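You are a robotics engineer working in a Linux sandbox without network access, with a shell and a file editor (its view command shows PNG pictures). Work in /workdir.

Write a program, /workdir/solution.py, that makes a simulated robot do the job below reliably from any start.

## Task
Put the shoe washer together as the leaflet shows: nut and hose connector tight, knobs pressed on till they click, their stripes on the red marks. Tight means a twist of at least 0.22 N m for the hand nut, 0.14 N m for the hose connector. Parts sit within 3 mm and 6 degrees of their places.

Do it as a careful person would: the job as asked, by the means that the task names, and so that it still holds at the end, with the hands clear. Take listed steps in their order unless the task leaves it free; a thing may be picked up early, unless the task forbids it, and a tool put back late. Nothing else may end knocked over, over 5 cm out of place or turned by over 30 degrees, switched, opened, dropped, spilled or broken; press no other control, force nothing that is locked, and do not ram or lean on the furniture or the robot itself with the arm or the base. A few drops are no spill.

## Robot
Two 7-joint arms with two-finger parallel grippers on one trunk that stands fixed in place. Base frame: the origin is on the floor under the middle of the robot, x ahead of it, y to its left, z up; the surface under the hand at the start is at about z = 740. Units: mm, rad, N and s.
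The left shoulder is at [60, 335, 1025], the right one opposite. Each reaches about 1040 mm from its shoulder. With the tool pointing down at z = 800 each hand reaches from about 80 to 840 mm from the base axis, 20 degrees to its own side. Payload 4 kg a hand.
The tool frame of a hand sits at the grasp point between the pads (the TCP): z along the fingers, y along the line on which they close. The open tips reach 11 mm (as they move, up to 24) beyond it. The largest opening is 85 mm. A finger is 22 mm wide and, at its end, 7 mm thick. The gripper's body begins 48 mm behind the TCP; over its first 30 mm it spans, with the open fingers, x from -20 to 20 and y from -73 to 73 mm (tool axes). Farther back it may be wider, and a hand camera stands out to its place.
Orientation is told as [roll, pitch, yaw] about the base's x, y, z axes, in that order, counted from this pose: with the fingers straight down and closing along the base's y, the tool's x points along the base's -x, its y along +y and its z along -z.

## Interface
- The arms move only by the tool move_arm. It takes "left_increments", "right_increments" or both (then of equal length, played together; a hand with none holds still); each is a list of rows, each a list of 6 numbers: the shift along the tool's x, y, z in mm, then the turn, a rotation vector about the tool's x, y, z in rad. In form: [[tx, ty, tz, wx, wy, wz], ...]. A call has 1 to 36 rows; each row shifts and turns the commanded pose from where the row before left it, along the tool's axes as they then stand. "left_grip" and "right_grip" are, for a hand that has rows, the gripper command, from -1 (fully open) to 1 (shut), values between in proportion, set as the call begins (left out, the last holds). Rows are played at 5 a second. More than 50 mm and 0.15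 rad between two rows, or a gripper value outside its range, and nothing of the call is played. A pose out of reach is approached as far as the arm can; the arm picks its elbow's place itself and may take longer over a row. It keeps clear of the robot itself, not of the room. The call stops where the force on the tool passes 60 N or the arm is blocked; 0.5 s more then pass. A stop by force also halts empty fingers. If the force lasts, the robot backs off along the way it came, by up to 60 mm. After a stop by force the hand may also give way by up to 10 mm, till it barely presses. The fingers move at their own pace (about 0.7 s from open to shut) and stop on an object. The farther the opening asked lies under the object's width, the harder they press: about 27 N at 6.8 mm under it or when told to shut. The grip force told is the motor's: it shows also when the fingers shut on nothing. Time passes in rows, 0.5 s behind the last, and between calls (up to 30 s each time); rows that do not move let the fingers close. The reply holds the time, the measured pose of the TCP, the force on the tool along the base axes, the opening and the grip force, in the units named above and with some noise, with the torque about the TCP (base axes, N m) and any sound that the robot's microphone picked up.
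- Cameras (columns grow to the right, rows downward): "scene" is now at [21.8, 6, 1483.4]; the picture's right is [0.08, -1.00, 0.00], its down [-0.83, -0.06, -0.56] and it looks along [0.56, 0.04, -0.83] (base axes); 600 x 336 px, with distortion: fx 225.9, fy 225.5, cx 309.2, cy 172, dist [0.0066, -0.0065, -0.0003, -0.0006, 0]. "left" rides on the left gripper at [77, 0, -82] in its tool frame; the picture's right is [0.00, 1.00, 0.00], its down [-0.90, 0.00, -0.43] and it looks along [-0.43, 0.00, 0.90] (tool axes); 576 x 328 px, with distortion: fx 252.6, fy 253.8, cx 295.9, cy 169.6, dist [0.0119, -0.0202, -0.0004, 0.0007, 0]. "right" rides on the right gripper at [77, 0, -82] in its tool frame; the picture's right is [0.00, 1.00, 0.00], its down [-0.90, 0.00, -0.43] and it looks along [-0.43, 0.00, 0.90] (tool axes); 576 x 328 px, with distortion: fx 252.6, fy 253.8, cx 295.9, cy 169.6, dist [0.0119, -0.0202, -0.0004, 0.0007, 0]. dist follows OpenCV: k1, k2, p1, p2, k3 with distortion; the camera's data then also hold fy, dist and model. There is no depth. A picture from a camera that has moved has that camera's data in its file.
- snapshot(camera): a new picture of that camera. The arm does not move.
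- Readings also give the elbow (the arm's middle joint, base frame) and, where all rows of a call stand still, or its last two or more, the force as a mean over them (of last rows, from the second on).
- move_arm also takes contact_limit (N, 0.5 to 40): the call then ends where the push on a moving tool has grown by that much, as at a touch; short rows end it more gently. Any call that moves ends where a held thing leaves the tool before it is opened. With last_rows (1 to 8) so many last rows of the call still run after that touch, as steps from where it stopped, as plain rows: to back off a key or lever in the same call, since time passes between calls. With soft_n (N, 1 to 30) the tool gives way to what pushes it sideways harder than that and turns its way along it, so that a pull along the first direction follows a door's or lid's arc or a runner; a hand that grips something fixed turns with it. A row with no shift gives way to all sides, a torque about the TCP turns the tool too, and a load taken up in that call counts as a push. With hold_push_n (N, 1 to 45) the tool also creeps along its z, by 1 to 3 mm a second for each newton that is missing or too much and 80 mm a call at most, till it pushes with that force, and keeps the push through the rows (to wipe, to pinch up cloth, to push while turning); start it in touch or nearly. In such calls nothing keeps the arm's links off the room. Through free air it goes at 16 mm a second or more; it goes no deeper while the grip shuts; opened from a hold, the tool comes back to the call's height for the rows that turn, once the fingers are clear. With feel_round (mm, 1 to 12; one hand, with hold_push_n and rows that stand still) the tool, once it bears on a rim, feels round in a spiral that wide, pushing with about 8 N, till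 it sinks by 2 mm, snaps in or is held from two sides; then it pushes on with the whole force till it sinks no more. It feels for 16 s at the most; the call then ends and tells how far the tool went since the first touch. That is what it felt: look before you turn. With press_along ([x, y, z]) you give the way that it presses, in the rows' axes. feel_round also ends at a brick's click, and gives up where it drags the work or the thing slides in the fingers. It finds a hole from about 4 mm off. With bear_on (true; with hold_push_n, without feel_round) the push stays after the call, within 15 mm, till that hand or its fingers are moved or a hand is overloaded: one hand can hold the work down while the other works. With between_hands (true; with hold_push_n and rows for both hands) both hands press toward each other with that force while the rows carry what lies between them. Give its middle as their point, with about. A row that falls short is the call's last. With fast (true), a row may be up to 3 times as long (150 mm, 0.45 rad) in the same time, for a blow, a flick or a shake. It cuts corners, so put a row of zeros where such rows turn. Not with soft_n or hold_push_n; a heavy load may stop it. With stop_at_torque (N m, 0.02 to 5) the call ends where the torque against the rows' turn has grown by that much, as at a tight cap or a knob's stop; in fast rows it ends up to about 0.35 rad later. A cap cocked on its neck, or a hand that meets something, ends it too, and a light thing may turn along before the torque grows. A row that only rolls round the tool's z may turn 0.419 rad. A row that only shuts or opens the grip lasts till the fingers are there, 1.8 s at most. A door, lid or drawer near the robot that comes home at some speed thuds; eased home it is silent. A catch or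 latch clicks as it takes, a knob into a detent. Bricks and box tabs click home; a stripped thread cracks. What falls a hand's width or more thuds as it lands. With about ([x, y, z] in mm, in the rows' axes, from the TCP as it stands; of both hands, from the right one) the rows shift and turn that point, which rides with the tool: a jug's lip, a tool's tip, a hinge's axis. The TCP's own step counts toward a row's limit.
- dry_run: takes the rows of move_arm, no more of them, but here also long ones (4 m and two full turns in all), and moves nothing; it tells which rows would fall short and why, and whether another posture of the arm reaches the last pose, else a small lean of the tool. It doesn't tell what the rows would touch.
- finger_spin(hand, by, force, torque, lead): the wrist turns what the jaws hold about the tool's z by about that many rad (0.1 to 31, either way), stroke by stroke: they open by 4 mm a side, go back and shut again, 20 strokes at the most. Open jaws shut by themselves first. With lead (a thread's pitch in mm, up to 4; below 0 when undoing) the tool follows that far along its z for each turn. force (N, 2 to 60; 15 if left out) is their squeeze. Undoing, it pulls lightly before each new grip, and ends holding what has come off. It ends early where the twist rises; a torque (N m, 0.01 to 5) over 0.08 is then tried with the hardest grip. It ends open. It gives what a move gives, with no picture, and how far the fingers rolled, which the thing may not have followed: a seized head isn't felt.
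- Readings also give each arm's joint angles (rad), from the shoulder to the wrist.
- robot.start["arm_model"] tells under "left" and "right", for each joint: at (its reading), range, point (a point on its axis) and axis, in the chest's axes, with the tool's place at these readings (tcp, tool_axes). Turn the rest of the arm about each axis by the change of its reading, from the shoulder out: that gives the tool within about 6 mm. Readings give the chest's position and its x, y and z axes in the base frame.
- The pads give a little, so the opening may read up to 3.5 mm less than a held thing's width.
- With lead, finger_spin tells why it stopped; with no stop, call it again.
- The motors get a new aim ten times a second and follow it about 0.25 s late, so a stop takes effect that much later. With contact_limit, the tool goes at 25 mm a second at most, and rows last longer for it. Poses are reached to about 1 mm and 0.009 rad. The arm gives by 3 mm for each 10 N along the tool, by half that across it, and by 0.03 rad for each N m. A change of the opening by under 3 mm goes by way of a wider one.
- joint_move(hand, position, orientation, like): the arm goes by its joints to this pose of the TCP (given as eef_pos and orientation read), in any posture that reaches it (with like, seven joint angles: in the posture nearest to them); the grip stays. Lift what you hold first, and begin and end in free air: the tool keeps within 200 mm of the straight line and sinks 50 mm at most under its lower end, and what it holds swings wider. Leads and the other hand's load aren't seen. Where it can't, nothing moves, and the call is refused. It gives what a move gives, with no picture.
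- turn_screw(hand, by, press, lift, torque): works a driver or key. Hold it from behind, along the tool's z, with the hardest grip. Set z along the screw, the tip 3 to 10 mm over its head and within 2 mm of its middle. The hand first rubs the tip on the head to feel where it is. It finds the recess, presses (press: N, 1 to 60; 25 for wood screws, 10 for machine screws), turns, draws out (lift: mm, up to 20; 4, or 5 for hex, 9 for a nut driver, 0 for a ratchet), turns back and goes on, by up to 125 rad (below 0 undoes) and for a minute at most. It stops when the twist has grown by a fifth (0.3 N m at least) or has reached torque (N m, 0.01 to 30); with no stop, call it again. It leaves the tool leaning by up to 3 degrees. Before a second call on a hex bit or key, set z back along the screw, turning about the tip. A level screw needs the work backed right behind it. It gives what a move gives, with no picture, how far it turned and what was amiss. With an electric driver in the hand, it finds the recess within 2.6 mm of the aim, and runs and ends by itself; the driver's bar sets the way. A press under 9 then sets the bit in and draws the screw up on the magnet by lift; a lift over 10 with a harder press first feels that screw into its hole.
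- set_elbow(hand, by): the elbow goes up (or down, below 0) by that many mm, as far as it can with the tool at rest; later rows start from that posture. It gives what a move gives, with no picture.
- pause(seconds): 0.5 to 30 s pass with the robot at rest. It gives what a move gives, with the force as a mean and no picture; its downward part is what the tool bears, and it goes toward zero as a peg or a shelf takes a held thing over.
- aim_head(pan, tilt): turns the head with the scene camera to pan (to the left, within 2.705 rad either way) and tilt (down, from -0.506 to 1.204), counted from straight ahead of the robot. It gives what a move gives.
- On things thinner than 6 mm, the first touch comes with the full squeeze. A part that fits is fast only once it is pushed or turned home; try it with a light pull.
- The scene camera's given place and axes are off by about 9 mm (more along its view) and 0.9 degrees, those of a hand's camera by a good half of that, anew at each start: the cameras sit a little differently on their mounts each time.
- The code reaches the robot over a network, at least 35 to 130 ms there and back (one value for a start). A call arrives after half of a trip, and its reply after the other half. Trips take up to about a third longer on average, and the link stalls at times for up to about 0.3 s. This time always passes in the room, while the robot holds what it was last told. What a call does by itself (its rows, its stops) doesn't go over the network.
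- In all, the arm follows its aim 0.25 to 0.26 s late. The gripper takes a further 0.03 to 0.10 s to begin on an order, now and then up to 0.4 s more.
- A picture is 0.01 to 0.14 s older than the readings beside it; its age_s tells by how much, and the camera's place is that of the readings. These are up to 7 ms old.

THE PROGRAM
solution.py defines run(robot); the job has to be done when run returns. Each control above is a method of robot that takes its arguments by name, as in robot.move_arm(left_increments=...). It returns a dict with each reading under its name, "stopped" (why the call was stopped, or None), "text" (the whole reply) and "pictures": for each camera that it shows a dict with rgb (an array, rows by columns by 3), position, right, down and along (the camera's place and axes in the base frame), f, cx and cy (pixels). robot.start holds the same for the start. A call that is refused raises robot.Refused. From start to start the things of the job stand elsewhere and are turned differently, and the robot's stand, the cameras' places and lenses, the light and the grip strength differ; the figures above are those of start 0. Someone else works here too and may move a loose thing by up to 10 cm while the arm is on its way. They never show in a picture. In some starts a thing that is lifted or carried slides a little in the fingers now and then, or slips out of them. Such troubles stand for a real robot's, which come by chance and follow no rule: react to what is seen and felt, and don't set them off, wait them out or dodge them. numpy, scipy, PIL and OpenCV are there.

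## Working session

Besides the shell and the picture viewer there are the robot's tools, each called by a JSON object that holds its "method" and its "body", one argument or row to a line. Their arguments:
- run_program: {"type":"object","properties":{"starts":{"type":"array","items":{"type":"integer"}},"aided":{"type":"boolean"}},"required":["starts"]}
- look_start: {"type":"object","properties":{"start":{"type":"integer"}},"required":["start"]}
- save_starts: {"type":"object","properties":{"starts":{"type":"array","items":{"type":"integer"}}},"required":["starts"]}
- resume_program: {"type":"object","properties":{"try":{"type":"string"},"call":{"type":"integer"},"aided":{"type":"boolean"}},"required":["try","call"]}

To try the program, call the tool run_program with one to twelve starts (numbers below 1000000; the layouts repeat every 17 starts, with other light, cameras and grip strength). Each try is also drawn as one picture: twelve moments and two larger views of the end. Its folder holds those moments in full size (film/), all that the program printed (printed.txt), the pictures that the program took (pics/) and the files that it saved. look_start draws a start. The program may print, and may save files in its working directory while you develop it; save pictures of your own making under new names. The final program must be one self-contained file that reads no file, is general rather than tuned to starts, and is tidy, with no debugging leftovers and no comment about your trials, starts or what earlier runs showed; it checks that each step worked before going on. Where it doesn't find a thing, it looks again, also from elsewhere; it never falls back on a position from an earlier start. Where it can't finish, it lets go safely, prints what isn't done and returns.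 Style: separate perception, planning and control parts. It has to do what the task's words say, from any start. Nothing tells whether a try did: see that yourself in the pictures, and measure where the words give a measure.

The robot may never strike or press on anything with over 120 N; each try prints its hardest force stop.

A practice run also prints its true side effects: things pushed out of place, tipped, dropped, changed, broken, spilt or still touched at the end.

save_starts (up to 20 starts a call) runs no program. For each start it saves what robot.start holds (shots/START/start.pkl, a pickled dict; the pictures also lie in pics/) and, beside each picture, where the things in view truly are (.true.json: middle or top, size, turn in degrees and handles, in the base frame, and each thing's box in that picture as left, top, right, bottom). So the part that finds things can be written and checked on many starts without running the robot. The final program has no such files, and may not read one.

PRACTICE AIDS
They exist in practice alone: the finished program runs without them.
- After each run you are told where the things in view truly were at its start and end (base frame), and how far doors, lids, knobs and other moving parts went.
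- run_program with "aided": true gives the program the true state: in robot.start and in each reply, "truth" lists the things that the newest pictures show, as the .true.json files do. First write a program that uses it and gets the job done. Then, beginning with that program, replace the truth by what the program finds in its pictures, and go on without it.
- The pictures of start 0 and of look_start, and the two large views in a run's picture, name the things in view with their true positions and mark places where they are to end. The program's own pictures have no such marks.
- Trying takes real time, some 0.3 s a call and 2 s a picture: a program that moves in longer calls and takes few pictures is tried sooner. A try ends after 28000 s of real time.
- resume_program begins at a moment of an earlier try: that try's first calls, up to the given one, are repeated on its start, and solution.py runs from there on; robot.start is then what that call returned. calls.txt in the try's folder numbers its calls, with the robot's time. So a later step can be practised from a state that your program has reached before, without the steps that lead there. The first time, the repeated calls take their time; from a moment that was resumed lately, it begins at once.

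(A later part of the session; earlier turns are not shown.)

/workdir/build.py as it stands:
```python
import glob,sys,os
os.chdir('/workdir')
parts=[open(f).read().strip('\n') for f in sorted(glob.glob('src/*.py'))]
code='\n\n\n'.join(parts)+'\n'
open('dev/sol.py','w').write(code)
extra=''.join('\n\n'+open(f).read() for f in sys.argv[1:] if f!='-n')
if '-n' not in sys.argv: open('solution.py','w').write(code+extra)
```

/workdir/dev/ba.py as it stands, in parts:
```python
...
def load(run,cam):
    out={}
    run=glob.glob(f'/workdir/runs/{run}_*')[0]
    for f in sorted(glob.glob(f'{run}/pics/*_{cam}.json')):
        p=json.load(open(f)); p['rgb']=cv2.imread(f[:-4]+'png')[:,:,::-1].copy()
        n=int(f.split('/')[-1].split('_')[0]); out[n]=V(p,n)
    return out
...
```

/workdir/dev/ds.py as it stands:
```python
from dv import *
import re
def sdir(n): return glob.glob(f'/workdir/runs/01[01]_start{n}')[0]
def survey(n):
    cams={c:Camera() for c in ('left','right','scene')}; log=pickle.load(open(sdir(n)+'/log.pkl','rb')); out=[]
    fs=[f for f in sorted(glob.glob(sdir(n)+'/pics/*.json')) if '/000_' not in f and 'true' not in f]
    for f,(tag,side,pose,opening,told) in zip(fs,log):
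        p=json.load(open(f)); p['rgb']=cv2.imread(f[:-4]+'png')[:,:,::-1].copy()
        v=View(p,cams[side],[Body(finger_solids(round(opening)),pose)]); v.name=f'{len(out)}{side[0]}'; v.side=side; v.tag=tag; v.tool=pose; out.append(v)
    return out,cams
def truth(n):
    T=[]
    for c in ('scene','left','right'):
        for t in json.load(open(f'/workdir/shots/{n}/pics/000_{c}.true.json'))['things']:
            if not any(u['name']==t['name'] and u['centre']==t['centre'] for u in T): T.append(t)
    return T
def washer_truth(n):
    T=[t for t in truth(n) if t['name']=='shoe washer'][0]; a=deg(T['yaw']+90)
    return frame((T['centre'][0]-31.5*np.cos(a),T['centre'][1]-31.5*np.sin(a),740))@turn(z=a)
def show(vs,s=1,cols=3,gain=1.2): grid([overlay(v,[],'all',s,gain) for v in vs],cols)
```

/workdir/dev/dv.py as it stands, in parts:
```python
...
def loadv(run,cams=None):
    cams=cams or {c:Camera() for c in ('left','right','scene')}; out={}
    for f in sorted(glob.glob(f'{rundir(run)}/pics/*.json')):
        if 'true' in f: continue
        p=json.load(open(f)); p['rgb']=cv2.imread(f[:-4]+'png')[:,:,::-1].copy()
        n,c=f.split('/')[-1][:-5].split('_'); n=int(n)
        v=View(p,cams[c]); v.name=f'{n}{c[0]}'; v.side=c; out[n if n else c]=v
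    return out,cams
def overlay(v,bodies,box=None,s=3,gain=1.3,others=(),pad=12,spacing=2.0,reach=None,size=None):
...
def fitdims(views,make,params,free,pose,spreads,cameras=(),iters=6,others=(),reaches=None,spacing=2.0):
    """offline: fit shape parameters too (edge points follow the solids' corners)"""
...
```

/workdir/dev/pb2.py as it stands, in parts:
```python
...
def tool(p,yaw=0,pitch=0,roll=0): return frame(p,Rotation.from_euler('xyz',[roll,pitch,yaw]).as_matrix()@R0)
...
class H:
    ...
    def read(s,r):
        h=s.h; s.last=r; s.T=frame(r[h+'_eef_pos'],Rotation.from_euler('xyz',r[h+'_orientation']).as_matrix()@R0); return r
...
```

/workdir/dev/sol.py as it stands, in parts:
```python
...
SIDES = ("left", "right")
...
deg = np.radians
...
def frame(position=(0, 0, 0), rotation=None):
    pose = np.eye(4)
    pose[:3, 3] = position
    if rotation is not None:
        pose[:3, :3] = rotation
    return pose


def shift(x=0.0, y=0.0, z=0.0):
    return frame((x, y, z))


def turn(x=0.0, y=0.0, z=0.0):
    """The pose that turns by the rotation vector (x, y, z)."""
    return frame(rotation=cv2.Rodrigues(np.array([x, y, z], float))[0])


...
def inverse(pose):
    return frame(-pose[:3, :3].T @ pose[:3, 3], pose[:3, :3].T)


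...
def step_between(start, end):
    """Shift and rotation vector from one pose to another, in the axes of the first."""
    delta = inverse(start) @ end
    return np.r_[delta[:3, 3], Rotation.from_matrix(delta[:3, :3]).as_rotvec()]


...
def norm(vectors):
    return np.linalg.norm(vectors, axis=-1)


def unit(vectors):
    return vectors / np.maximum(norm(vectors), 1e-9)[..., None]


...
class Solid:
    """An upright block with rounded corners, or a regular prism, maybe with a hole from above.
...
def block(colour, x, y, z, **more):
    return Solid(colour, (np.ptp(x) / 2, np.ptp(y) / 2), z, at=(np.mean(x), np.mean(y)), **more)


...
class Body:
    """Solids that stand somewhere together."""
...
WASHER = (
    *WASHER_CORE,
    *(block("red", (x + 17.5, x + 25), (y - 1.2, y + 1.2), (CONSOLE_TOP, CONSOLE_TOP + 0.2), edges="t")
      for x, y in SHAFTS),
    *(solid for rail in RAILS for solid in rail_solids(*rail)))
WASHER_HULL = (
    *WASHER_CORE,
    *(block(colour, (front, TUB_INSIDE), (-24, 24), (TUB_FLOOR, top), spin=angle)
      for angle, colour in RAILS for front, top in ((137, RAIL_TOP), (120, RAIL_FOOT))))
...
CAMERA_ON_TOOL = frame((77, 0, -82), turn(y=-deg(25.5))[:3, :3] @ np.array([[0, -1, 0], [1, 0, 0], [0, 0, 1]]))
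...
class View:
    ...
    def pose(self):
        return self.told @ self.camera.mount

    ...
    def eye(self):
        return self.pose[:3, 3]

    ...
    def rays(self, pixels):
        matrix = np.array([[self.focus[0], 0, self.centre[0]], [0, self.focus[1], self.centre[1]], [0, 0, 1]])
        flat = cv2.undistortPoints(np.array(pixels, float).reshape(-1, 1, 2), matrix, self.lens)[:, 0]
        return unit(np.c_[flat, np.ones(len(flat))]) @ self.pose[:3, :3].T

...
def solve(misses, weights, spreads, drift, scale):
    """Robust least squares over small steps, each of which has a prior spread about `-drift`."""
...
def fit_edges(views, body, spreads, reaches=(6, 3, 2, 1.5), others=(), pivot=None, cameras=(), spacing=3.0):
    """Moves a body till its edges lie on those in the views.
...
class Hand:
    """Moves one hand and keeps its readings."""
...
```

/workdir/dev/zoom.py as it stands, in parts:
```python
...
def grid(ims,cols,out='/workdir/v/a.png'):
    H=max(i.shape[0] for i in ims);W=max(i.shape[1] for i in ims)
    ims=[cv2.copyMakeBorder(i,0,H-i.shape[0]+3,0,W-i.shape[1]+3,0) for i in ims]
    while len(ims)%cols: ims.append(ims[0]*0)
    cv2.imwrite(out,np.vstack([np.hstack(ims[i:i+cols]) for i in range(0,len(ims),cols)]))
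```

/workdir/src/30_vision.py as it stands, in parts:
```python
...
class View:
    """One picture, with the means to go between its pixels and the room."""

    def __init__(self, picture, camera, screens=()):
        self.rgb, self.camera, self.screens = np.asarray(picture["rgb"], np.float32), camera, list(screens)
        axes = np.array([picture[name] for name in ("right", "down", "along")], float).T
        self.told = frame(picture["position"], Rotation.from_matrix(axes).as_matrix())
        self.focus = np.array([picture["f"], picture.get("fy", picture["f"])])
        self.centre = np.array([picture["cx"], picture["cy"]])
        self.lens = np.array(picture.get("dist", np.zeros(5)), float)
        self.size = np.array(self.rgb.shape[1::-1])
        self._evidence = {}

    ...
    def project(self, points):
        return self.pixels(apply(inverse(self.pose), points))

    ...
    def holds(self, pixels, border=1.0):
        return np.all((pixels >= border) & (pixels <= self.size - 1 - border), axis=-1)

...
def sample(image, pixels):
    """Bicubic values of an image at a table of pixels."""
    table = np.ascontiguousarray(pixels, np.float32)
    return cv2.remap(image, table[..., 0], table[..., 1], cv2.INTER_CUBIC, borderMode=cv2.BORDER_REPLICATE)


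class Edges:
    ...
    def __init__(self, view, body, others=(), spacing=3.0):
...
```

```bash
cd /workdir/dev; cat > c2.py <<'E'
from ds import *
np.set_printoptions(precision=2,suppress=True,linewidth=200)
cal=pickle.load(open('cal.pkl','rb'))
out={}
for n in range(17):
    vs,cams=survey(n); W=washer_truth(n); t=time.time()
    for s in SIDES: cams[s].cast=cal[n][1][s].cast
    P=W
    row=[]
    for reaches in ((10,8,6,4,3,2,1.5),(3,2,1.5),(2,1.5,1.5)):
        f=fit_edges(vs,Body(WASHER,P),(5,5,.01,1e-4,1e-4,.03),reaches,cameras=[cams[s] for s in SIDES]); P=f.pose
        row+=[step_between(W,f.pose)[[0,1,5]]*(1,1,57.3),round(f.share,2)]
    print(n,*row,*[step_between(np.eye(4),cams[s].mount)*(1,1,1,57.3,57.3,57.3) for s in SIDES])
    out[n]=(f.pose,cams)
pickle.dump(out,open('cal.pkl','wb'))
E
python3 c2.py
```

```text
0 [-0.1   0.01  0.02] 0.9 [-0.12  0.03  0.02] 0.9 [-0.19  0.06  0.01] 0.91 [-0.41  0.08  5.11 -0.61  0.46 -0.6 ] [-1.32 -0.35 -0.37  0.46 -0.08 -0.28]
1 [ 0.11 -0.31  0.24] 0.93 [ 0.1  -0.31  0.24] 0.93 [ 0.08 -0.25  0.25] 0.92 [-3.11 -2.12 -6.71 -0.46  0.14 -0.63] [-4.41 -0.12  9.58 -0.63 -0.16  0.65]
2 [ 0.29 -0.3   0.41] 0.95 [ 0.28 -0.29  0.41] 0.95 [ 0.29 -0.3   0.41] 0.95 [ 0.53 -1.33  9.06 -0.32 -0.01  0.09] [ 0.21  0.93 -5.86  0.03 -0.25 -0.37]
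3 [-0.16 -0.47  0.34] 0.62 [-0.16 -0.46  0.32] 0.62 [-0.14 -0.46  0.3 ] 0.62 [ 3.67  4.63  4.46 -0.14 -0.03  0.08] [ 3.2  11.97 -2.26  2.19 -0.19 -0.68]
4 [ 0.48 -0.75  0.02] 0.86 [ 0.5  -0.71  0.02] 0.86 [ 0.72 -0.31  0.03] 0.86 [ 0.22  0.53  3.46 -0.14  0.11  0.68] [-1.65  2.55 -2.16  0.35  0.14  0.14]
5 [ 0.6   0.59 -0.24] 0.91 [ 0.57  0.6  -0.24] 0.91 [ 0.49  0.58 -0.24] 0.92 [-0.13  0.55 -7.17 -0.41  0.21  0.31] [-2.37  2.76  1.09 -0.31  0.44 -0.14]
6 [-0.87  0.03 -0.03] 0.92 [-0.86  0.03 -0.03] 0.92 [-0.85  0.01 -0.03] 0.91 [ 3.45  3.81  0.2  -0.14  0.36  0.12] [ 0.09  4.21 -2.33  0.35 -0.07  0.  ]
7 [-1.35 -0.98 -0.06] 0.89 [-1.4  -0.99 -0.06] 0.89 [-1.52 -1.   -0.06] 0.89 [ 0.35 -3.25  0.2  -0.39 -0.24  0.27] [-2.77  2.09 -4.05 -0.09 -0.23 -0.21]
8 [-0.83 -0.31  0.04] 0.89 [-0.82 -0.31  0.04] 0.88 [-0.78 -0.32  0.04] 0.89 [ 4.41 -3.17 -2.36 -0.08  0.39  0.2 ] [ 2.64 -1.64  7.97 -0.64  0.35 -0.08]
9 [-0.14 -1.38 -0.08] 0.91 [-0.15 -1.38 -0.08] 0.91 [-0.18 -1.45 -0.08] 0.92 [-1.08  0.91  1.34  0.13 -0.56 -0.15] [ 1.87  6.62  9.15 -0.41  0.05 -0.15]
10 [-0.65  0.48 -0.54] 0.92 [-0.66  0.48 -0.54] 0.92 [-0.7   0.52 -0.53] 0.91 [-1.18 -0.04  2.09 -0.53  0.31 -0.01] [-1.14  0.5  -3.83 -0.4  -0.01  0.16]
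11 [ 0.18  0.01 -0.26] 0.94 [ 0.19  0.   -0.26] 0.94 [ 0.21 -0.   -0.26] 0.94 [ 0.59 -1.46 -0.93 -0.05 -0.28  0.43] [ 4.78  0.44  9.64 -0.31  0.2  -0.24]
12 [-0.04  0.6   0.27] 0.94 [-0.04  0.62  0.27] 0.95 [-0.04  0.67  0.27] 0.94 [ 4.34 -1.82  4.04 -0.11 -0.36 -0.05] [-3.57 -1.71  4.36  0.23 -0.26  0.37]
13 [-0.56  0.39 -0.47] 0.93 [-0.55  0.37 -0.47] 0.93 [-0.56  0.3  -0.48] 0.93 [ 1.08  2.75  4.39 -0.03  0.43  0.79] [-0.34 -4.44  1.62  0.6   0.22 -0.27]
14 [-0.88 -0.23 -0.09] 0.89 [-0.79 -0.28 -0.09] 0.88 [-0.66 -0.4  -0.08] 0.87 [ 1.51  4.59 -8.21  1.04 -0.33 -0.04] [-0.18  0.73  6.21  0.37  0.32 -0.41]
15 [ 0.01 -0.24 -0.2 ] 0.91 [ 0.02 -0.25 -0.2 ] 0.91 [ 0.02 -0.26 -0.2 ] 0.91 [ 2.65 -2.99  2.25 -0.59  0.35 -0.79] [-1.82  1.61 11.46  0.08 -0.07 -0.17]
16 [0.52 0.57 0.3 ] 0.89 [0.5  0.54 0.29] 0.89 [0.44 0.53 0.27] 0.9 [ 2.76  5.25 -8.19 -0.15 -0.07  0.52] [-1.64  0.17 12.77  0.45 -0.03  0.02]
```

```bash
cd /workdir/dev; cat >> ds.py <<'E'
np.set_printoptions(precision=2,suppress=True,linewidth=200)
def calibrated(n):
    vs,cams=survey(n); W,c=pickle.load(open('/workdir/dev/cal.pkl','rb'))[n]
    for s in SIDES: cams[s].cast,cams[s].mount=c[s].cast,c[s].mount
    return vs,cams,W
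E
python3 -c "
from ds import *
vs,cams,W=calibrated(3)
grid([overlay(v,[Body(WASHER,W)],'all',1.4,1.2) for v in (vs[10],vs[19],vs[21],vs[22])],2)
for n in (4,7,9,14):
    vs,cams,W=calibrated(n)
    for v in vs:
        if v.tag=='tub':
            f=fit_edges([v],Body(WASHER,W),(3,3,.01,1e-4,1e-4,.01),(2,1.5,1.5)); print(n,v.name,step_between(W,f.pose)[[0,1,5]]*(1,1,57.3),round(f.share,2))
"
```

```text
4 9l [0.25 0.11 0.02] 0.97
4 10l [ 0.19  0.12 -0.01] 0.99
4 11l [-0.01  0.05 -0.  ] 0.95
4 21r [-0.68 -0.08 -0.01] 0.99
4 22r [ 0.48 -0.68 -0.  ] 0.98
4 23r [-0.37 -2.1  -0.01] 0.98
7 9l [ 1.71 -0.32 -0.02] 0.98
7 10l [ 0.55 -0.48 -0.02] 0.99
7 11l [ 0.61  0.57 -0.06] 0.98
7 21r [-0.38 -0.01 -0.01] 0.99
7 22r [ 0.08 -0.14  0.01] 0.98
7 23r [-0.47  0.04  0.03] 0.97
9 9l [ 0.91  0.87 -0.05] 0.99
9 10l [ 0.39  0.23 -0.01] 1.0
9 11l [-0.17  0.5  -0.08] 0.98
9 21r [-0.24 -0.12  0.02] 0.99
9 22r [ 0.15 -0.03  0.01] 0.98
9 23r [ 0.13 -0.86  0.03] 1.0
14 9l [ 0.06 -0.07  0.01] 0.98
14 10l [ 0.07 -0.09  0.01] 1.0
14 11l [0.13 0.02 0.01] 0.98
14 21r [ 0.02  0.16 -0.01] 0.99
14 22r [-0.96 -0.47 -0.11] 0.93
14 23r [-1.91  1.42 -0.05] 0.93
```

View /workdir/v/a.png

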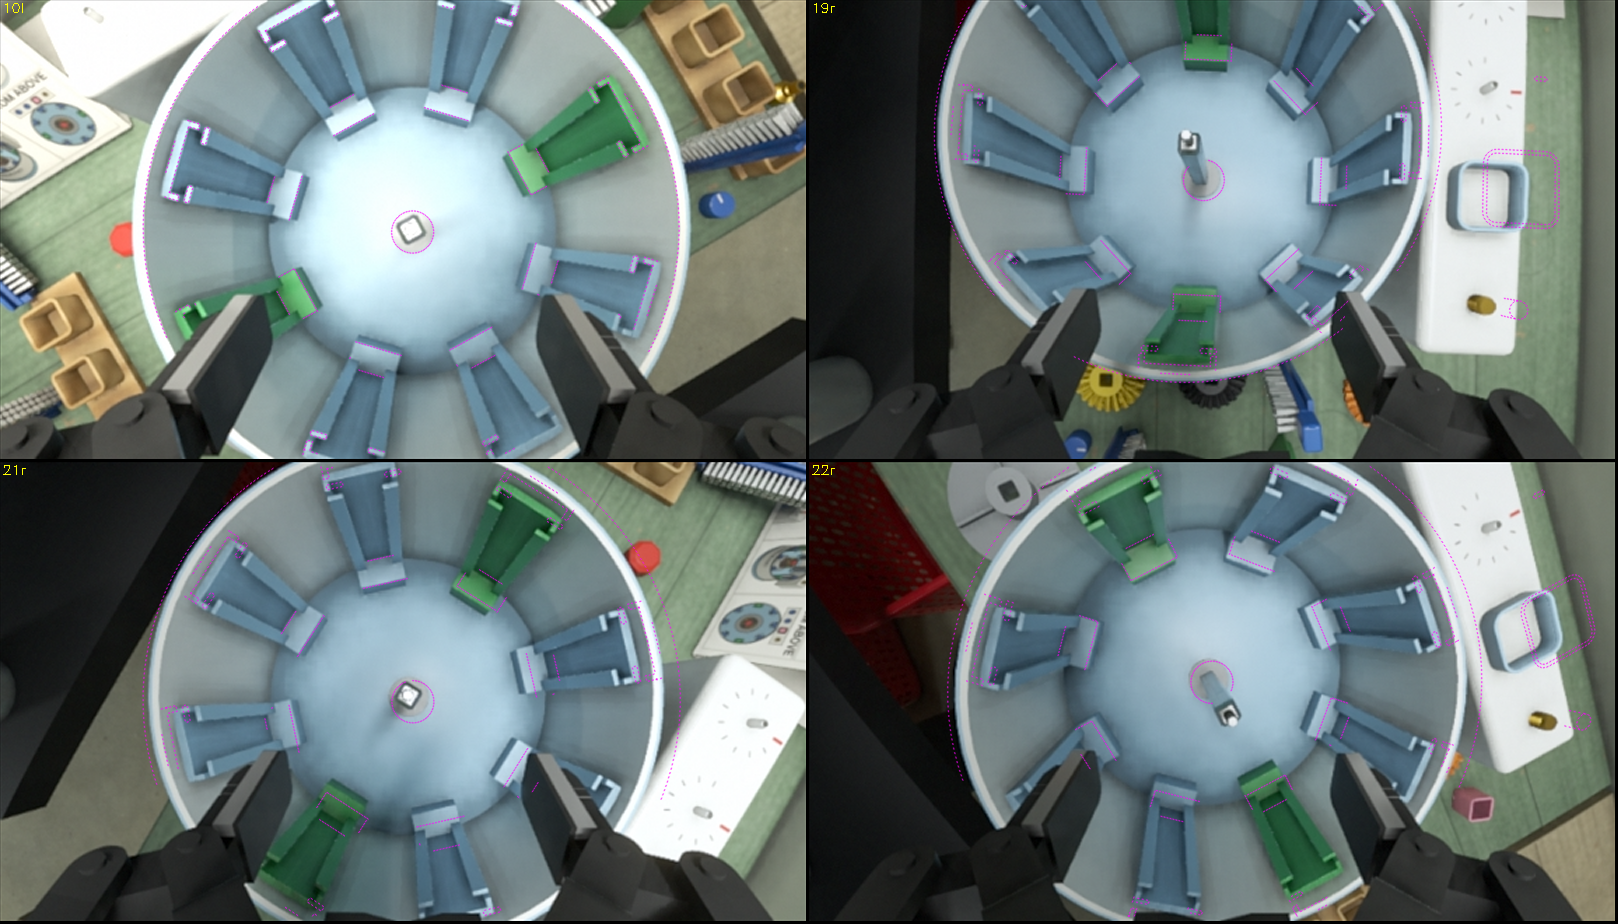

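```bash
cd /workdir/dev; cat > c3.py <<'E'
from ds import *
for n in (4,7,9,14,0,2):
    vs,cams,W=calibrated(n)
    fs=[f for f in sorted(glob.glob(sdir(n)+'/pics/*.json')) if '/000_' not in f and 'true' not in f]
    for v,fn in zip(vs,fs):
        if v.tag=='tub':
            f=fit_edges([v],Body(WASHER,W),(3,3,3,.01,.01,.01),(2,1.5,1.5),pivot=W@shift(z=150))
            print(n,v.name,step_between(W@shift(z=150),f.pose@shift(z=150))*(1,1,1,57.3,57.3,57.3),round(f.share,2),'moved',step_between(v.tool@CAMERA_ON_TOOL,v.told)*(1,1,1,57.3,57.3,57.3),json.load(open(fn)).get('age_s'))
E
python3 c3.py; cat ../runs/010_start4/pics/011_left.json
```

```text
4 9l [ 0.25  0.12 -0.01  0.02 -0.03  0.03] 0.98 moved [ 0.72 -0.61  1.72  0.04 -0.02 -0.07] 0.028
4 10l [ 0.18  0.1   0.01  0.05 -0.02 -0.  ] 0.99 moved [-0.14 -0.75  1.91  0.01 -0.04 -0.05] 0.031
4 11l [-0.    0.04 -0.04  0.01  0.02 -0.  ] 0.95 moved [-0.2  -0.39  1.97 -0.03  0.04  0.03] 0.034
4 21r [-0.59 -0.13  0.26 -0.12 -0.    0.01] 0.99 moved [-0.78  0.99  0.75  0.   -0.04 -0.04] 0.044
4 22r [ 0.49 -0.69  0.05  0.01  0.08 -0.01] 0.98 moved [ 0.6   0.97  0.91 -0.   -0.02 -0.03] 0.035
4 23r [-0.44 -2.09  0.14  0.11 -0.04  0.01] 0.98 moved [ 1.01 -1.06  0.2  -0.    0.04  0.03] 0.029
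7 9l [ 1.66 -0.33  0.14 -0.15  0.22  0.01] 0.97 moved [ 0.58  0.05  1.32 -0.04  0.07  0.02] 0.044
7 10l [ 0.58 -0.45  0.13  0.1   0.16 -0.02] 0.99 moved [-0.19 -0.59  1.68  0.04  0.15  0.04] 0.047
7 11l [ 0.6   0.58  0.04 -0.07 -0.02 -0.06] 0.98 moved [-0.35  0.13  1.65  0.19 -0.09 -0.08] 0.033
7 21r [-0.34 -0.05  0.18 -0.05  0.06 -0.01] 0.99 moved [-1.01 -0.43  0.45 -0.07 -0.17 -0.01] 0.043
7 22r [ 0.   -0.17  0.2  -0.03 -0.04  0.03] 0.98 moved [-0.29  0.79  0.79 -0.11 -0.01 -0.  ] 0.043
7 23r [-0.39  0.06 -0.01 -0.22  0.17  0.02] 0.98 moved [ 1.29 -0.2   0.42  0.07  0.16 -0.02] 0.022
9 9l [ 0.91  0.9   0.05 -0.12  0.24 -0.05] 1.0 moved [-0.31 -0.09  1.53  0.09  0.01 -0.07] 0.027
9 10l [ 0.41  0.27 -0.08 -0.01  0.21  0.  ] 1.0 moved [ 0.23 -0.12  1.62  0.05 -0.14 -0.09] 0.039
9 11l [-0.23  0.47  0.3   0.08 -0.08 -0.04] 0.98 moved [-0.14 -0.75  1.36 -0.12 -0.02 -0.04] 0.045
9 21r [-0.21 -0.12 -0.05 -0.04  0.03  0.02] 0.99 moved [ 0.47 -1.03  0.59  0.06  0.14 -0.03] 0.031
9 22r [ 0.18  0.02  0.14 -0.22  0.02  0.03] 0.99 moved [-0.77 -0.79  0.04  0.17  0.04 -0.05] 0.033
9 23r [ 0.25 -0.87  0.22 -0.07  0.16  0.01] 1.0 moved [-0.3   1.25  0.71  0.03 -0.14  0.01] 0.031
14 9l [ 0.1  -0.03 -0.18  0.03 -0.01  0.01] 0.98 moved [ 0.48 -0.1   1.86  0.02 -0.01  0.05] 0.112
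14 10l [ 0.04 -0.09  0.07  0.05  0.    0.02] 1.0 moved [ 0.25 -0.29  1.59  0.03  0.03  0.05] 0.116
14 11l [ 0.12  0.04  0.09 -0.04 -0.05  0.01] 0.98 moved [-0.02 -0.93  1.59 -0.03 -0.06 -0.11] 0.115
14 21r [-0.02  0.21 -0.19  0.16  0.07 -0.01] 0.99 moved [-0.84 -1.07  0.58  0.05  0.   -0.07] 0.114
14 22r [-1.08 -0.5   0.17  0.19 -0.19  0.01] 0.98 moved [-1.26  0.21  0.41 -0.03 -0.   -0.08] 0.119
14 23r [-0.99  0.43 -0.02  0.41  0.38  0.08] 0.72 moved [ 0.94  0.7   0.71  0.02 -0.01  0.02] 0.11
0 9l [-0.09  0.14 -0.03 -0.02 -0.05 -0.03] 0.98 moved [-0.06 -0.44  1.67  0.02  0.03  0.07] 0.02
0 10l [ 0.04  0.12 -0.05 -0.03 -0.   -0.02] 1.0 moved [-0.44 -0.11  1.66  0.01  0.01  0.13] 0.045
0 11l [-0.31  0.12  0.24 -0.06  0.03 -0.01] 0.98 moved [ 0.09 -0.11  1.5   0.02 -0.07 -0.03] 0.043
0 21r [-0.01 -0.36  0.1  -0.03  0.    0.  ] 1.0 moved [ 0.81  0.35  0.6  -0.06  0.03  0.09] 0.021
0 22r [ 0.45  0.2  -0.1   0.03 -0.06  0.01] 0.98 moved [ 0.94 -0.7   0.72 -0.06  0.08  0.04] 0.02
0 23r [ 1.82 -0.3   0.04 -0.08 -0.08 -0.  ] 0.98 moved [-0.77 -0.72  0.45  0.09 -0.03  0.04] 0.047
2 9l [-0.27  0.47 -0.06 -0.09  0.02  0.04] 0.99 moved [-0.16 -0.57  1.52 -0.01  0.11 -0.12] 0.047
2 10l [-0.12  0.19  0.16 -0.    0.02 -0.  ] 1.0 moved [-0.21 -0.36  1.33  0.06  0.05 -0.07] 0.025
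2 11l [-0.47  0.21  0.19 -0.07 -0.04 -0.  ] 0.99 moved [-0.05 -0.13  1.09  0.05 -0.06 -0.11] 0.047
2 21r [ 0.09 -0.23  0.02 -0.11  0.03  0.01] 0.99 moved [ 0.39  0.8   0.66 -0.09 -0.03 -0.09] 0.048
2 22r [ 0.49 -0.11  0.1   0.02 -0.02  0.01] 0.98 moved [ 0.91 -0.24  0.6  -0.04  0.05 -0.08] 0.023
2 23r [ 0.39 -0.19 -0.18 -0.11 -0.09 -0.03] 0.98 moved [-0.6  -0.91  0.61  0.06  0.09 -0.15] 0.053
{"position": [329.3, 619.3, 1188.0], "right": [0.499, -0.8666, 0.001], "down": [-0.8666, -0.499, -0.0003], "along": [0.0008, -0.0007, -1.0], "f": 252.6, "cx": 295.9, "cy": 169.6, "fy": 253.8, "dist": [0.0119, -0.0202, -0.0004, 0.0007, 0], "model": "radial", "age_s": 0.025}
```

```bash
cd /workdir/dev; cat > c4.py <<'E'
from ds import *
for n in (0,2,4,7,14):
    vs,cams,W=calibrated(n)
    for s in SIDES:
        mine=[v for v in vs if v.side==s]
        D=np.array([v.told[:3,3]-(v.tool@CAMERA_ON_TOOL)[:3,3] for v in mine]); 
        A=np.vstack([np.c_[np.eye(3),v.tool[:3,:3]] for v in mine]); x=np.linalg.lstsq(np.vstack([A,.05*np.eye(6)]),np.r_[D.ravel(),np.zeros(6)],rcond=None)[0]
        print(n,s,'base',x[:3],'tool',x[3:],'res',(D.ravel()-A@x).reshape(-1,3).std(0))
vs,cams,W=calibrated(4)
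for v in vs: print(v.name,v.tool[:3,3],v.told[:3,3]-(v.tool@CAMERA_ON_TOOL)[:3,3])
for n in (0,1,2,4):
    st=pickle.load(open(f'/workdir/shots/{n}/start.pkl','rb'))
    class R: start=st
    for s in SIDES: print(n,s,np.array(st['pictures'][s]['position'])-(Hand(R,s).pose@CAMERA_ON_TOOL)[:3,3])
E
python3 c4.py
```

```text
0 left base [ 0.    0.29 -0.85] tool [-0.18 -0.05  0.73] res [0.21 0.15 0.22]
0 right base [ 1.1 -0.3 -0.3] tool [-0.   -0.04  0.3 ] res [0.12 0.26 0.13]
2 left base [ 0.1   0.23 -0.79] tool [-0.06  0.02  0.49] res [0.16 0.18 0.25]
2 right base [ 0.73 -0.61  0.44] tool [-0.21 -0.05  1.03] res [0.18 0.24 0.09]
4 left base [ 0.44  0.04 -1.83] tool [0.05 0.14 0.08] res [0.12 0.17 0.14]
4 right base [-0.24 -1.31 -0.24] tool [-0.02  0.02  0.25] res [0.12 0.17 0.27]
7 left base [ 0.29 -0.21  0.3 ] tool [-0.69 -0.01  1.67] res [0.21 0.19 0.17]
7 right base [-1.05 -0.53  0.2 ] tool [-0.13  0.02  0.76] res [0.11 0.19 0.24]
14 left base [-0.04 -0.29 -1.59] tool [ 0.05 -0.02  0.17] res [0.15 0.14 0.13]
14 right base [-1.35  0.44 -0.03] tool [-0.07  0.05  0.54] res [0.11 0.15 0.11]
0l [ 299.1  602.2 1082.5] [ 0.66 -0.14 -1.66]
1l [ 527.   620.8 1083.4] [ 0.28 -0.28 -1.69]
2l [ 743.8  582.1 1082.5] [ 0.58  0.06 -1.79]
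3l [ 747.4  356.5 1082.1] [ 0.44  0.23 -1.73]
4l [ 532.   387.2 1083.8] [ 0.44 -0.31 -1.99]
5l [ 314.9  399.  1083.1] [ 0.5   0.06 -1.83]
6l [ 347.1  149.7 1082.8] [ 0.23  0.18 -2.03]
7l [ 559.7  153.2 1081.3] [ 0.15 -0.21 -1.93]
8l [ 749.5  117.3 1082.3] [ 0.46  0.03 -2.12]
9l [ 462.8    5.  1074.2] [ 0.55 -0.06 -1.88]
10l [ 410.6   27.6 1072.8] [ 0.71 -0.24 -1.92]
11l [ 433.4   -0.2 1075.8] [ 0.23 -0.01 -2.01]
12r [ 299.8 -603.  1081.8] [-0.05 -1.41 -0.66]
13r [ 525.4 -620.7 1082.6] [-0.12 -1.3  -0.46]
14r [ 746.5 -580.7 1083.6] [-0.2  -1.4   0.14]
15r [ 750.6 -355.7 1085.3] [-0.13 -1.5  -0.49]
16r [ 531.6 -386.1 1083.3] [-0.3  -1.01 -0.33]
17r [ 312.9 -400.  1081.9] [-0.06 -1.13 -0.26]
18r [ 346.7 -152.4 1081.5] [-0.21 -1.55 -0.4 ]
19r [ 559.1 -153.2 1086.6] [-0.37 -0.94 -0.99]
20r [ 752.7 -117.4 1081.8] [-0.32 -1.37 -0.42]
21r [ 456.8  -17.7 1073.7] [-0.18 -1.24 -0.76]
22r [ 421.7   27.5 1073.2] [ 0.04 -1.32 -0.61]
23r [ 422.1   -4.9 1073.5] [-0.34 -1.33 -0.55]
0 left [ 0.   0.2 -1.6]
0 right [ 1.16 -0.14 -0.35]
1 left [ 0.3  0.  -1.4]
1 right [ 0.96 -0.74 -0.55]
2 left [ 0.2  0.4 -1.4]
2 right [ 1.06 -0.25 -0.65]
4 left [ 0.7   0.12 -1.8 ]
4 right [-0.1 -1.4 -0.5]
```

```bash
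cd /workdir/dev; cat > c5.py <<'E'
from ds import *
cal=pickle.load(open('cal.pkl','rb')); R={}
for n in range(17):
    vs,cams,W=calibrated(n); W0=washer_truth(n); row=[]
    for s in SIDES:
        mine=[v for v in vs if v.side==s]; D=np.mean([v.told[:3,3]-(v.tool@CAMERA_ON_TOOL)[:3,3] for v in mine],0)
        tub=[v for v in mine if v.tag=='tub']
        if (n,s)==(3,'right'):
            cams[s].mount=shift(z=-16); fit_edges(tub,Body(WASHER,W),(.01,.01,.01,1e-4,1e-4,.001),(8,6,4,3,2,1.5),cameras=[cams[s]]); print('3r',step_between(np.eye(4),cams[s].mount)); cal[n][1][s].mount=cams[s].mount
        f=fit_edges(mine,Body(WASHER,W),(5,5,.01,1e-4,1e-4,.03),(2,1.5,1.5,1.5),cameras=[cams[s]])
        e=(f.pose-W0)[:2,3]; row+=[s[0],'D',D[:2],'err',e,'along',round(float(e@unit(D[:2])),2)]
        r=[]
        for v in mine:
            g=fit_edges([v],Body(WASHER,f.pose),(3,3,.01,1e-4,1e-4,1e-3),(3,2,1.5,1.5))
            if g.doubt[:2].max()<.35 and g.share>.8: r.append((v.name,(g.pose-f.pose)[:2,3]))
        row+=[[(a,b.round(1).tolist()) for a,b in r if norm(b)>.9],len(r)]
    print(n,*row)
pickle.dump(cal,open('cal.pkl','wb'))
E
python3 c5.py
```

```text
0 l D [0.1  0.27] err [-0.34  0.2 ] along 0.08 [] 6 r D [ 1.14 -0.23] err [ 0.75 -0.35] along 0.81 [] 7
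1 l D [0.33 0.13] err [ 0.07 -0.01] along 0.06 [] 6 r D [ 0.58 -0.84] err [ 0.31 -0.99] along 0.99 [] 6
2 l D [0.16 0.17] err [-0.05  0.01] along -0.02 [] 5 r D [ 0.84 -0.49] err [ 0.53 -0.59] along 0.76 [] 6
3r [  1.31   3.24 -20.71   0.     0.01  -0.02]
3 l D [ 0.35 -0.29] err [-0.11 -0.45] along 0.21 [('7l', [-1.0, -0.5])] 5 r D [-0.58 -0.91] err [-0.9 -1.2] along 1.5 [] 8
4 l D [ 0.44 -0.06] err [ 0.87 -0.17] along 0.88 [] 6 r D [-0.19 -1.29] err [ 0.22 -1.48] along 1.43 [] 7
5 l D [-0.08  0.19] err [0.3  0.55] along 0.39 [] 6 r D [0.93 0.44] err [1.36 0.74] along 1.55 [] 5
6 l D [-0.23 -0.14] err [-0.87 -0.14] along 0.81 [] 6 r D [-0.07  0.99] err [-0.76  1.05] along 1.1 [] 5
7 l D [ 0.32 -0.21] err [-0.4  -0.87] along 0.14 [] 5 r D [-0.95 -0.46] err [-1.83 -1.1 ] along 2.13 [('16r', [0.6, -0.7])] 6
8 l D [ 0.06 -0.34] err [-0.66 -0.43] along 0.3 [] 8 r D [-1.01  0.25] err [-1.57  0.09] along 1.54 [] 5
9 l D [-0.24 -0.15] err [-0.04  0.71] along -0.34 [] 6 r D [-0.16  1.18] err [0.22 1.97] along 1.92 [] 6
10 l D [-0.07 -0.36] err [-0.23 -0.22] along 0.26 [] 5 r D [-0.89  0.61] err [-0.89  0.69] along 1.12 [] 7
11 l D [ 0.09 -0.46] err [ 0.32 -0.01] along 0.07 [] 8 r D [-1.22  0.17] err [-0.99  0.39] along 1.03 [] 5
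12 l D [0.26 0.08] err [-0.07  0.96] along 0.21 [] 5 r D [ 0.56 -0.69] err [0.04 0.09] along -0.05 [] 5
13 l D [-0.28 -0.15] err [-0.52  0.06] along 0.42 [] 6 r D [-0.25  0.97] err [-0.56  1.13] along 1.23 [] 7
14 l D [ 0.03 -0.32] err [-0.54 -0.45] along 0.4 [] 6 r D [-1.25  0.49] err [-1.65  0.37] along 1.67 [] 6
15 l D [-0.06  0.33] err [-0.02 -0.24] along -0.24 [] 9 r D [1.16 0.29] err [ 1.25 -0.31] along 1.13 [] 6
16 l D [-0.3   0.13] err [0.37 0.44] along -0.17 [] 8 r D [0.64 0.97] err [1.37 1.16] along 1.72 [] 6
```

```bash
cd /workdir/dev; cat > c6.py <<'E'
from ds import *
for mode in (1,2):
  E=[];R=[];Q=[]
  for n in range(0,17,2):
    vs,cams,W=calibrated(n); W0=washer_truth(n)
    for s in SIDES:
        mine=[v for v in vs if v.side==s]; D=np.mean([v.told[:3,3]-(v.tool@CAMERA_ON_TOOL)[:3,3] for v in mine],0)
        if mode==1: Q+=[step_between(v.tool@CAMERA_ON_TOOL,shift(*-D)@v.told) for v in mine]
        for v in mine: v.told=shift(*-D)@v.told if mode==1 else v.tool@CAMERA_ON_TOOL
        f=fit_edges(mine,Body(WASHER,W),(5,5,.01,1e-4,1e-4,.03),(3,2,1.5,1.5,1.5),cameras=[cams[s]])
        E.append((f.pose-W0)[:2,3])
        for v in mine:
            g=fit_edges([v],Body(WASHER,f.pose),(3,3,.01,1e-4,1e-4,1e-3),(2,1.5,1.5))
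            if g.doubt[:2].max()<.35 and g.share>.8: R.append((g.pose-f.pose)[:2,3])
  E=np.array(E); print(mode,'vs truth',np.sqrt((E**2).mean(0)),'left-right',np.sqrt(((E[::2]-E[1::2])**2).mean(0)),'per view',np.std(R,0),np.abs(R).max())
  if Q: print(np.mean(Q,0)*(1,1,1,1000,1000,1000),np.std(Q,0)*(1,1,1,1000,1000,1000))
E
python3 c6.py
```

```text
1 vs truth [0.51 0.33] left-right [0.16 0.05] per view [0.17 0.18] 0.5466179130562523
[ 0.02 -0.07  0.    0.3  -0.02  0.11] [0.18 0.18 0.18 0.8  0.89 1.29]
2 vs truth [0.48 0.27] left-right [0.17 0.17] per view [0.21 0.18] 1.0748128191521005
```

```bash
cd /workdir; python3 - <<'E'
import re
s=open('src/30_vision.py').read()
s=s.replace('''    def __init__(self, picture, camera, screens=()):
        self.rgb, self.camera, self.screens = np.asarray(picture["rgb"], np.float32), camera, list(screens)
        axes = np.array([picture[name] for name in ("right", "down", "along")], float).T
        self.told = frame(picture["position"], Rotation.from_matrix(axes).as_matrix())
''','''    def __init__(self, picture, camera, tool, screens=()):
        self.rgb, self.camera, self.screens = np.asarray(picture["rgb"], np.float32), camera, list(screens)
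        axes = np.array([picture[name] for name in ("right", "down", "along")], float).T
        # The camera's place is taken from the tool's reading, since the moves are made by that.
        self.told = frame((tool @ CAMERA_ON_TOOL)[:3, 3], Rotation.from_matrix(axes).as_matrix())
''')
open('src/30_vision.py','w').write(s)
s=open('dev/ds.py').read()
s=s.replace("v=View(p,cams[side],[Body","v=View(p,cams[side],pose,[Body")
open('dev/ds.py','w').write(s)
s=open('dev/dv.py').read()
s=s.replace("v=View(p,cams[c]);","v=View(p,cams[c],shift(*-np.array({'left':(0.1,0.27,-1.6),'right':(1.14,-0.23,-0.5),'scene':(0,0,0)}[c]))@frame(p['position'],np.array([p[k] for k in ('right','down','along')]).T)@inverse(CAMERA_ON_TOOL));")
open('dev/dv.py','w').write(s)
E
python3 build.py -n; cd dev; cat > c7.py <<'E'
from ds import *
cal=pickle.load(open('cal.pkl','rb'))
for n in range(17):
    vs,cams,W=calibrated(n)
    f=fit_edges(vs,Body(WASHER,W),(5,5,.01,1e-4,1e-4,.03),(4,3,2,1.5,1.5),cameras=[cams[s] for s in SIDES]); cal[n]=(f.pose,cams)
    print(n,step_between(washer_truth(n),f.pose)[[0,1,5]]*(1,1,57.3),round(f.share,2),*[step_between(np.eye(4),cams[s].mount)*(1,1,1,57.3,57.3,57.3) for s in SIDES])
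pickle.dump(cal,open('cal.pkl','wb'))
E
python3 c7.py
cat >> ds.py <<'E'
def mosaic(vs,W,z=740,res=1.5,rx=(-330,560),ry=(-750,800),others=()):
    c=W[:3,3]; X,Y=np.meshgrid(np.arange(rx[1],rx[0],-res),np.arange(ry[1],ry[0],-res),indexing='ij'); P=np.stack([X+c[0],Y+c[1],X*0+z],-1)
    best=np.full(X.shape,1e9); im=np.zeros(X.shape+(3,),np.float32)
    for v in vs:
        px=v.project(P); d=norm((P-v.eye)[...,:2]); ok=v.holds(px)&~((px[...,1]>215)&(abs(px[...,0]-296)>85))&(d<best)
        im[ok]=sample(v.rgb,px)[ok]; best[ok]=d[ok]
    im=np.clip(255*(np.maximum(im[...,::-1],0)/255)**(1/1.3),0,255).astype(np.uint8).copy()
    T=lambda p:(int(round((ry[1]-(p[1]-c[1]))/res)),int(round((rx[1]-(p[0]-c[0]))/res)))
    for x in range(-300,rx[1],100):
        for y in range(-700,ry[1],100): cv2.circle(im,T(c+(x,y,0)),1,(255,0,255),-1)
        cv2.putText(im,str(x),T(c+(x,ry[1],0)),0,.4,(0,255,255))
    for y in range(-700,ry[1],100): cv2.putText(im,str(y),T(c+(rx[0]+5,y+15,0)),0,.4,(0,255,255))
    return im,T
E
python3 -c "
from ds import *
ims=[]
for n in (0,9,11,3):
    vs,cams,W=calibrated(n); ims.append(mosaic([v for v in vs if v.tag=='survey'],W,res=1.75)[0])
grid(ims,2)"
```

```text
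0 [-0.31 -0.13 -0.04] 0.98 [-0.3  -0.08  6.74 -0.61  0.44 -0.56] [-0.31 -0.24  0.25  0.45 -0.13 -0.24]
1 [-0.21 -0.11  0.19] 0.97 [-3.09 -2.07 -5.18 -0.44  0.14 -0.57] [-4.17  1.15 10.11 -0.46 -0.16  0.7 ]
2 [-0.21 -0.14  0.36] 0.98 [ 0.61 -1.06 10.46 -0.24 -0.01  0.13] [ 0.27  0.88 -5.26  0.02 -0.28 -0.31]
3 [-0.25 -0.16  0.26] 0.94 [ 3.76  4.22  6.09 -0.15 -0.05  0.09] [  1.4    3.37 -11.06   0.07   0.59  -0.67]
4 [ 0.41 -0.16  0.04] 0.97 [ 0.44  0.36  5.34 -0.11  0.1   0.66] [-2.42  3.61 -1.26  0.41  0.21  0.14]
5 [ 0.5   0.41 -0.32] 0.97 [-0.12  0.34 -5.78 -0.4   0.21  0.36] [-1.66  2.54  1.75 -0.31  0.45 -0.05]
6 [-0.57 -0.06 -0.03] 0.97 [ 3.43  3.39  1.64 -0.18  0.37  0.12] [ 0.55  2.68 -1.93  0.23 -0.12  0.02]
7 [-0.78 -0.52  0.04] 0.97 [-0.37 -2.21  1.87 -0.24 -0.22  0.16] [-2.51  1.99 -3.5  -0.06 -0.27 -0.31]
8 [-0.55 -0.15  0.09] 0.96 [ 4.24 -3.38 -0.8  -0.07  0.39  0.15] [ 1.95 -1.71  8.62 -0.59  0.34 -0.19]
9 [-0.43 -0.81 -0.06] 0.98 [-1.32 -0.36  2.71  0.05 -0.5  -0.17] [ 1.63  5.86  9.62 -0.49  0.1  -0.15]
10 [ 0.03  0.08 -0.48] 0.97 [-1.95 -0.68  3.52 -0.49  0.39 -0.1 ] [-1.27  0.3  -3.16 -0.41 -0.01  0.15]
11 [ 0.29  0.26 -0.27] 0.97 [ 0.77 -1.97  0.63 -0.06 -0.29  0.47] [ 3.18  0.28 10.15 -0.35  0.3  -0.31]
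12 [-0.42  0.86  0.26] 0.98 [ 4.41 -2.    5.46 -0.09 -0.37 -0.04] [-3.71 -1.35  5.    0.25 -0.23  0.41]
13 [-0.28 -0.05 -0.44] 0.97 [ 0.97  2.36  5.72 -0.04  0.45  0.79] [-0.25 -5.67  2.15  0.47  0.21 -0.3 ]
14 [-0.4  -0.03 -0.05] 0.97 [ 1.47  4.4  -6.57  1.06 -0.32 -0.06] [-0.43 -1.34  6.64  0.2   0.28 -0.47]
15 [ 0.11 -0.59 -0.22] 0.97 [ 2.78 -3.22  3.68 -0.6   0.33 -0.78] [-0.44  0.99 12.31  0.05 -0.13 -0.11]
16 [0.74 0.23 0.27] 0.97 [ 3.02  4.94 -6.52 -0.15 -0.08  0.52] [-0.82 -0.81 13.26  0.4  -0.03  0.05]
```

View /workdir/v/a.png

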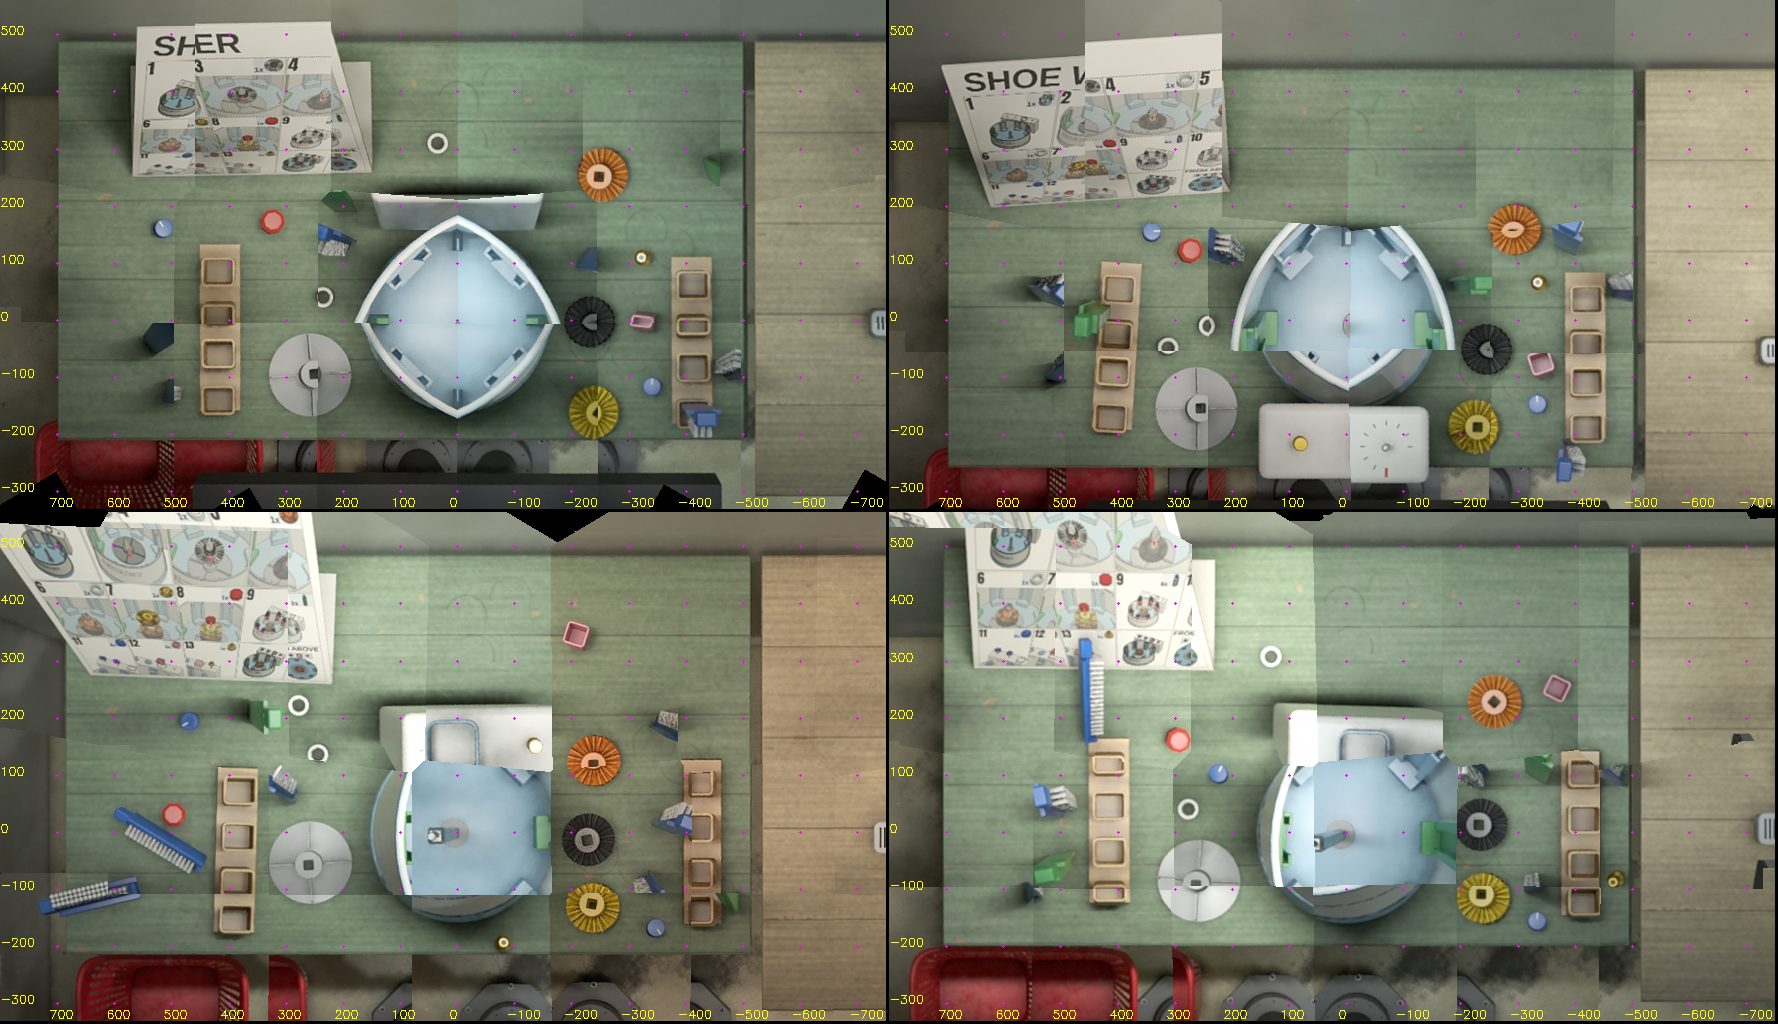

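```bash
cd /workdir/dev; cat > c8.py <<'E'
from ds import *
vs,cams,W=calibrated(0)
def tri(*obs):
    A=0;b=0
    for i,p in obs:
        d=vs[i].rays([p])[0]; M=np.eye(3)-np.outer(d,d); A=A+M; b=b+M@vs[i].eye
    return np.linalg.solve(A,b)-W[:3,3]
print('top right',tri((3,(452,0)),(8,(175,103))),'bottom right',tri((8,(290,216)),(15,(45,67)),(20,(156,133))),'bottom left',tri((1,(326,83)),(2,(301,211)),(4,(152,153))))
print('foot far right',tri((8,(235,122)),(20,(208,41))))
print('top left',tri((2,(307,60)),(3,(0,224))))
P=W@shift(257,358,0)@turn(y=deg(-60))
mk=lambda p:(block('white',(p['a'],p['L']),(-p['w'],p['w']),(-3,0),edges='t'),)
p,P=fitdims(vs,mk,dict(a=0,L=300,w=208),['L','w'],P,(5,5,1,.001,.1,.02),reaches=[12,8,6,3,2,2,2,2,1.5],iters=9,others=[Body(WASHER_HULL,W)])
print(inverse(W)@P)
mr=lambda p:(block('wood',(-p['L'],p['L']),(-p['w'],p['w']),(0,p['b']),edges='t'),*(Solid('wood',(p['px'],p['py']),(p['b'],p['h']),at=(p['o']+k*p['pitch'],0),corner=7,hole=(p['px']-4,p['py']-4,4,p['h']-10),edges='th') for k in (-1.5,-.5,.5,1.5)))
q,Q=fitdims(vs,mr,dict(L=150,w=35,b=8,h=32,px=25,py=29,pitch=75,o=-8),['L','w','b','h','px','py','pitch','o'],W@shift(-15,415,0),(5,5,.01,1e-4,1e-4,.03),reaches=[6,3,2,2,2,2,2,2,1.5],iters=9,others=[Body(WASHER_HULL,W)])
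grid([overlay(vs[i],[Body(mk(p),P),Body(mr(q),Q)],'all',1.4) for i in (2,3,5,20)],2)
E
python3 c8.py
```

```text
top right [401.26 157.83 244.15] bottom right [262.95 148.33   5.81] bottom left [252.81 567.7    9.71]
foot far right [449.67 152.3    3.45]
top left [408.43 570.11 247.11]
{'L': (299.83, 0.14), 'w': (210.15, 0.05)} [706.06, 358.64, 744.79] yaw 1.06 lean 60.0 share 0.95
[[  0.5   -0.02  -0.87 255.65]
 [  0.01   1.    -0.02 358.93]
 [  0.87  -0.     0.5    4.65]
 [  0.     0.     0.     1.  ]]
{'L': (150.62, 0.15), 'w': (34.68, 0.06), 'b': (7.84, 0.12), 'h': (38.51, 0.1), 'px': (23.35, 0.06), 'py': (26.84, 0.06), 'pitch': (75.0, 0.06), 'o': (-7.88, 0.16)} [432.38, 414.79, 740.08] yaw -0.03 lean 0.0 share 0.94
```

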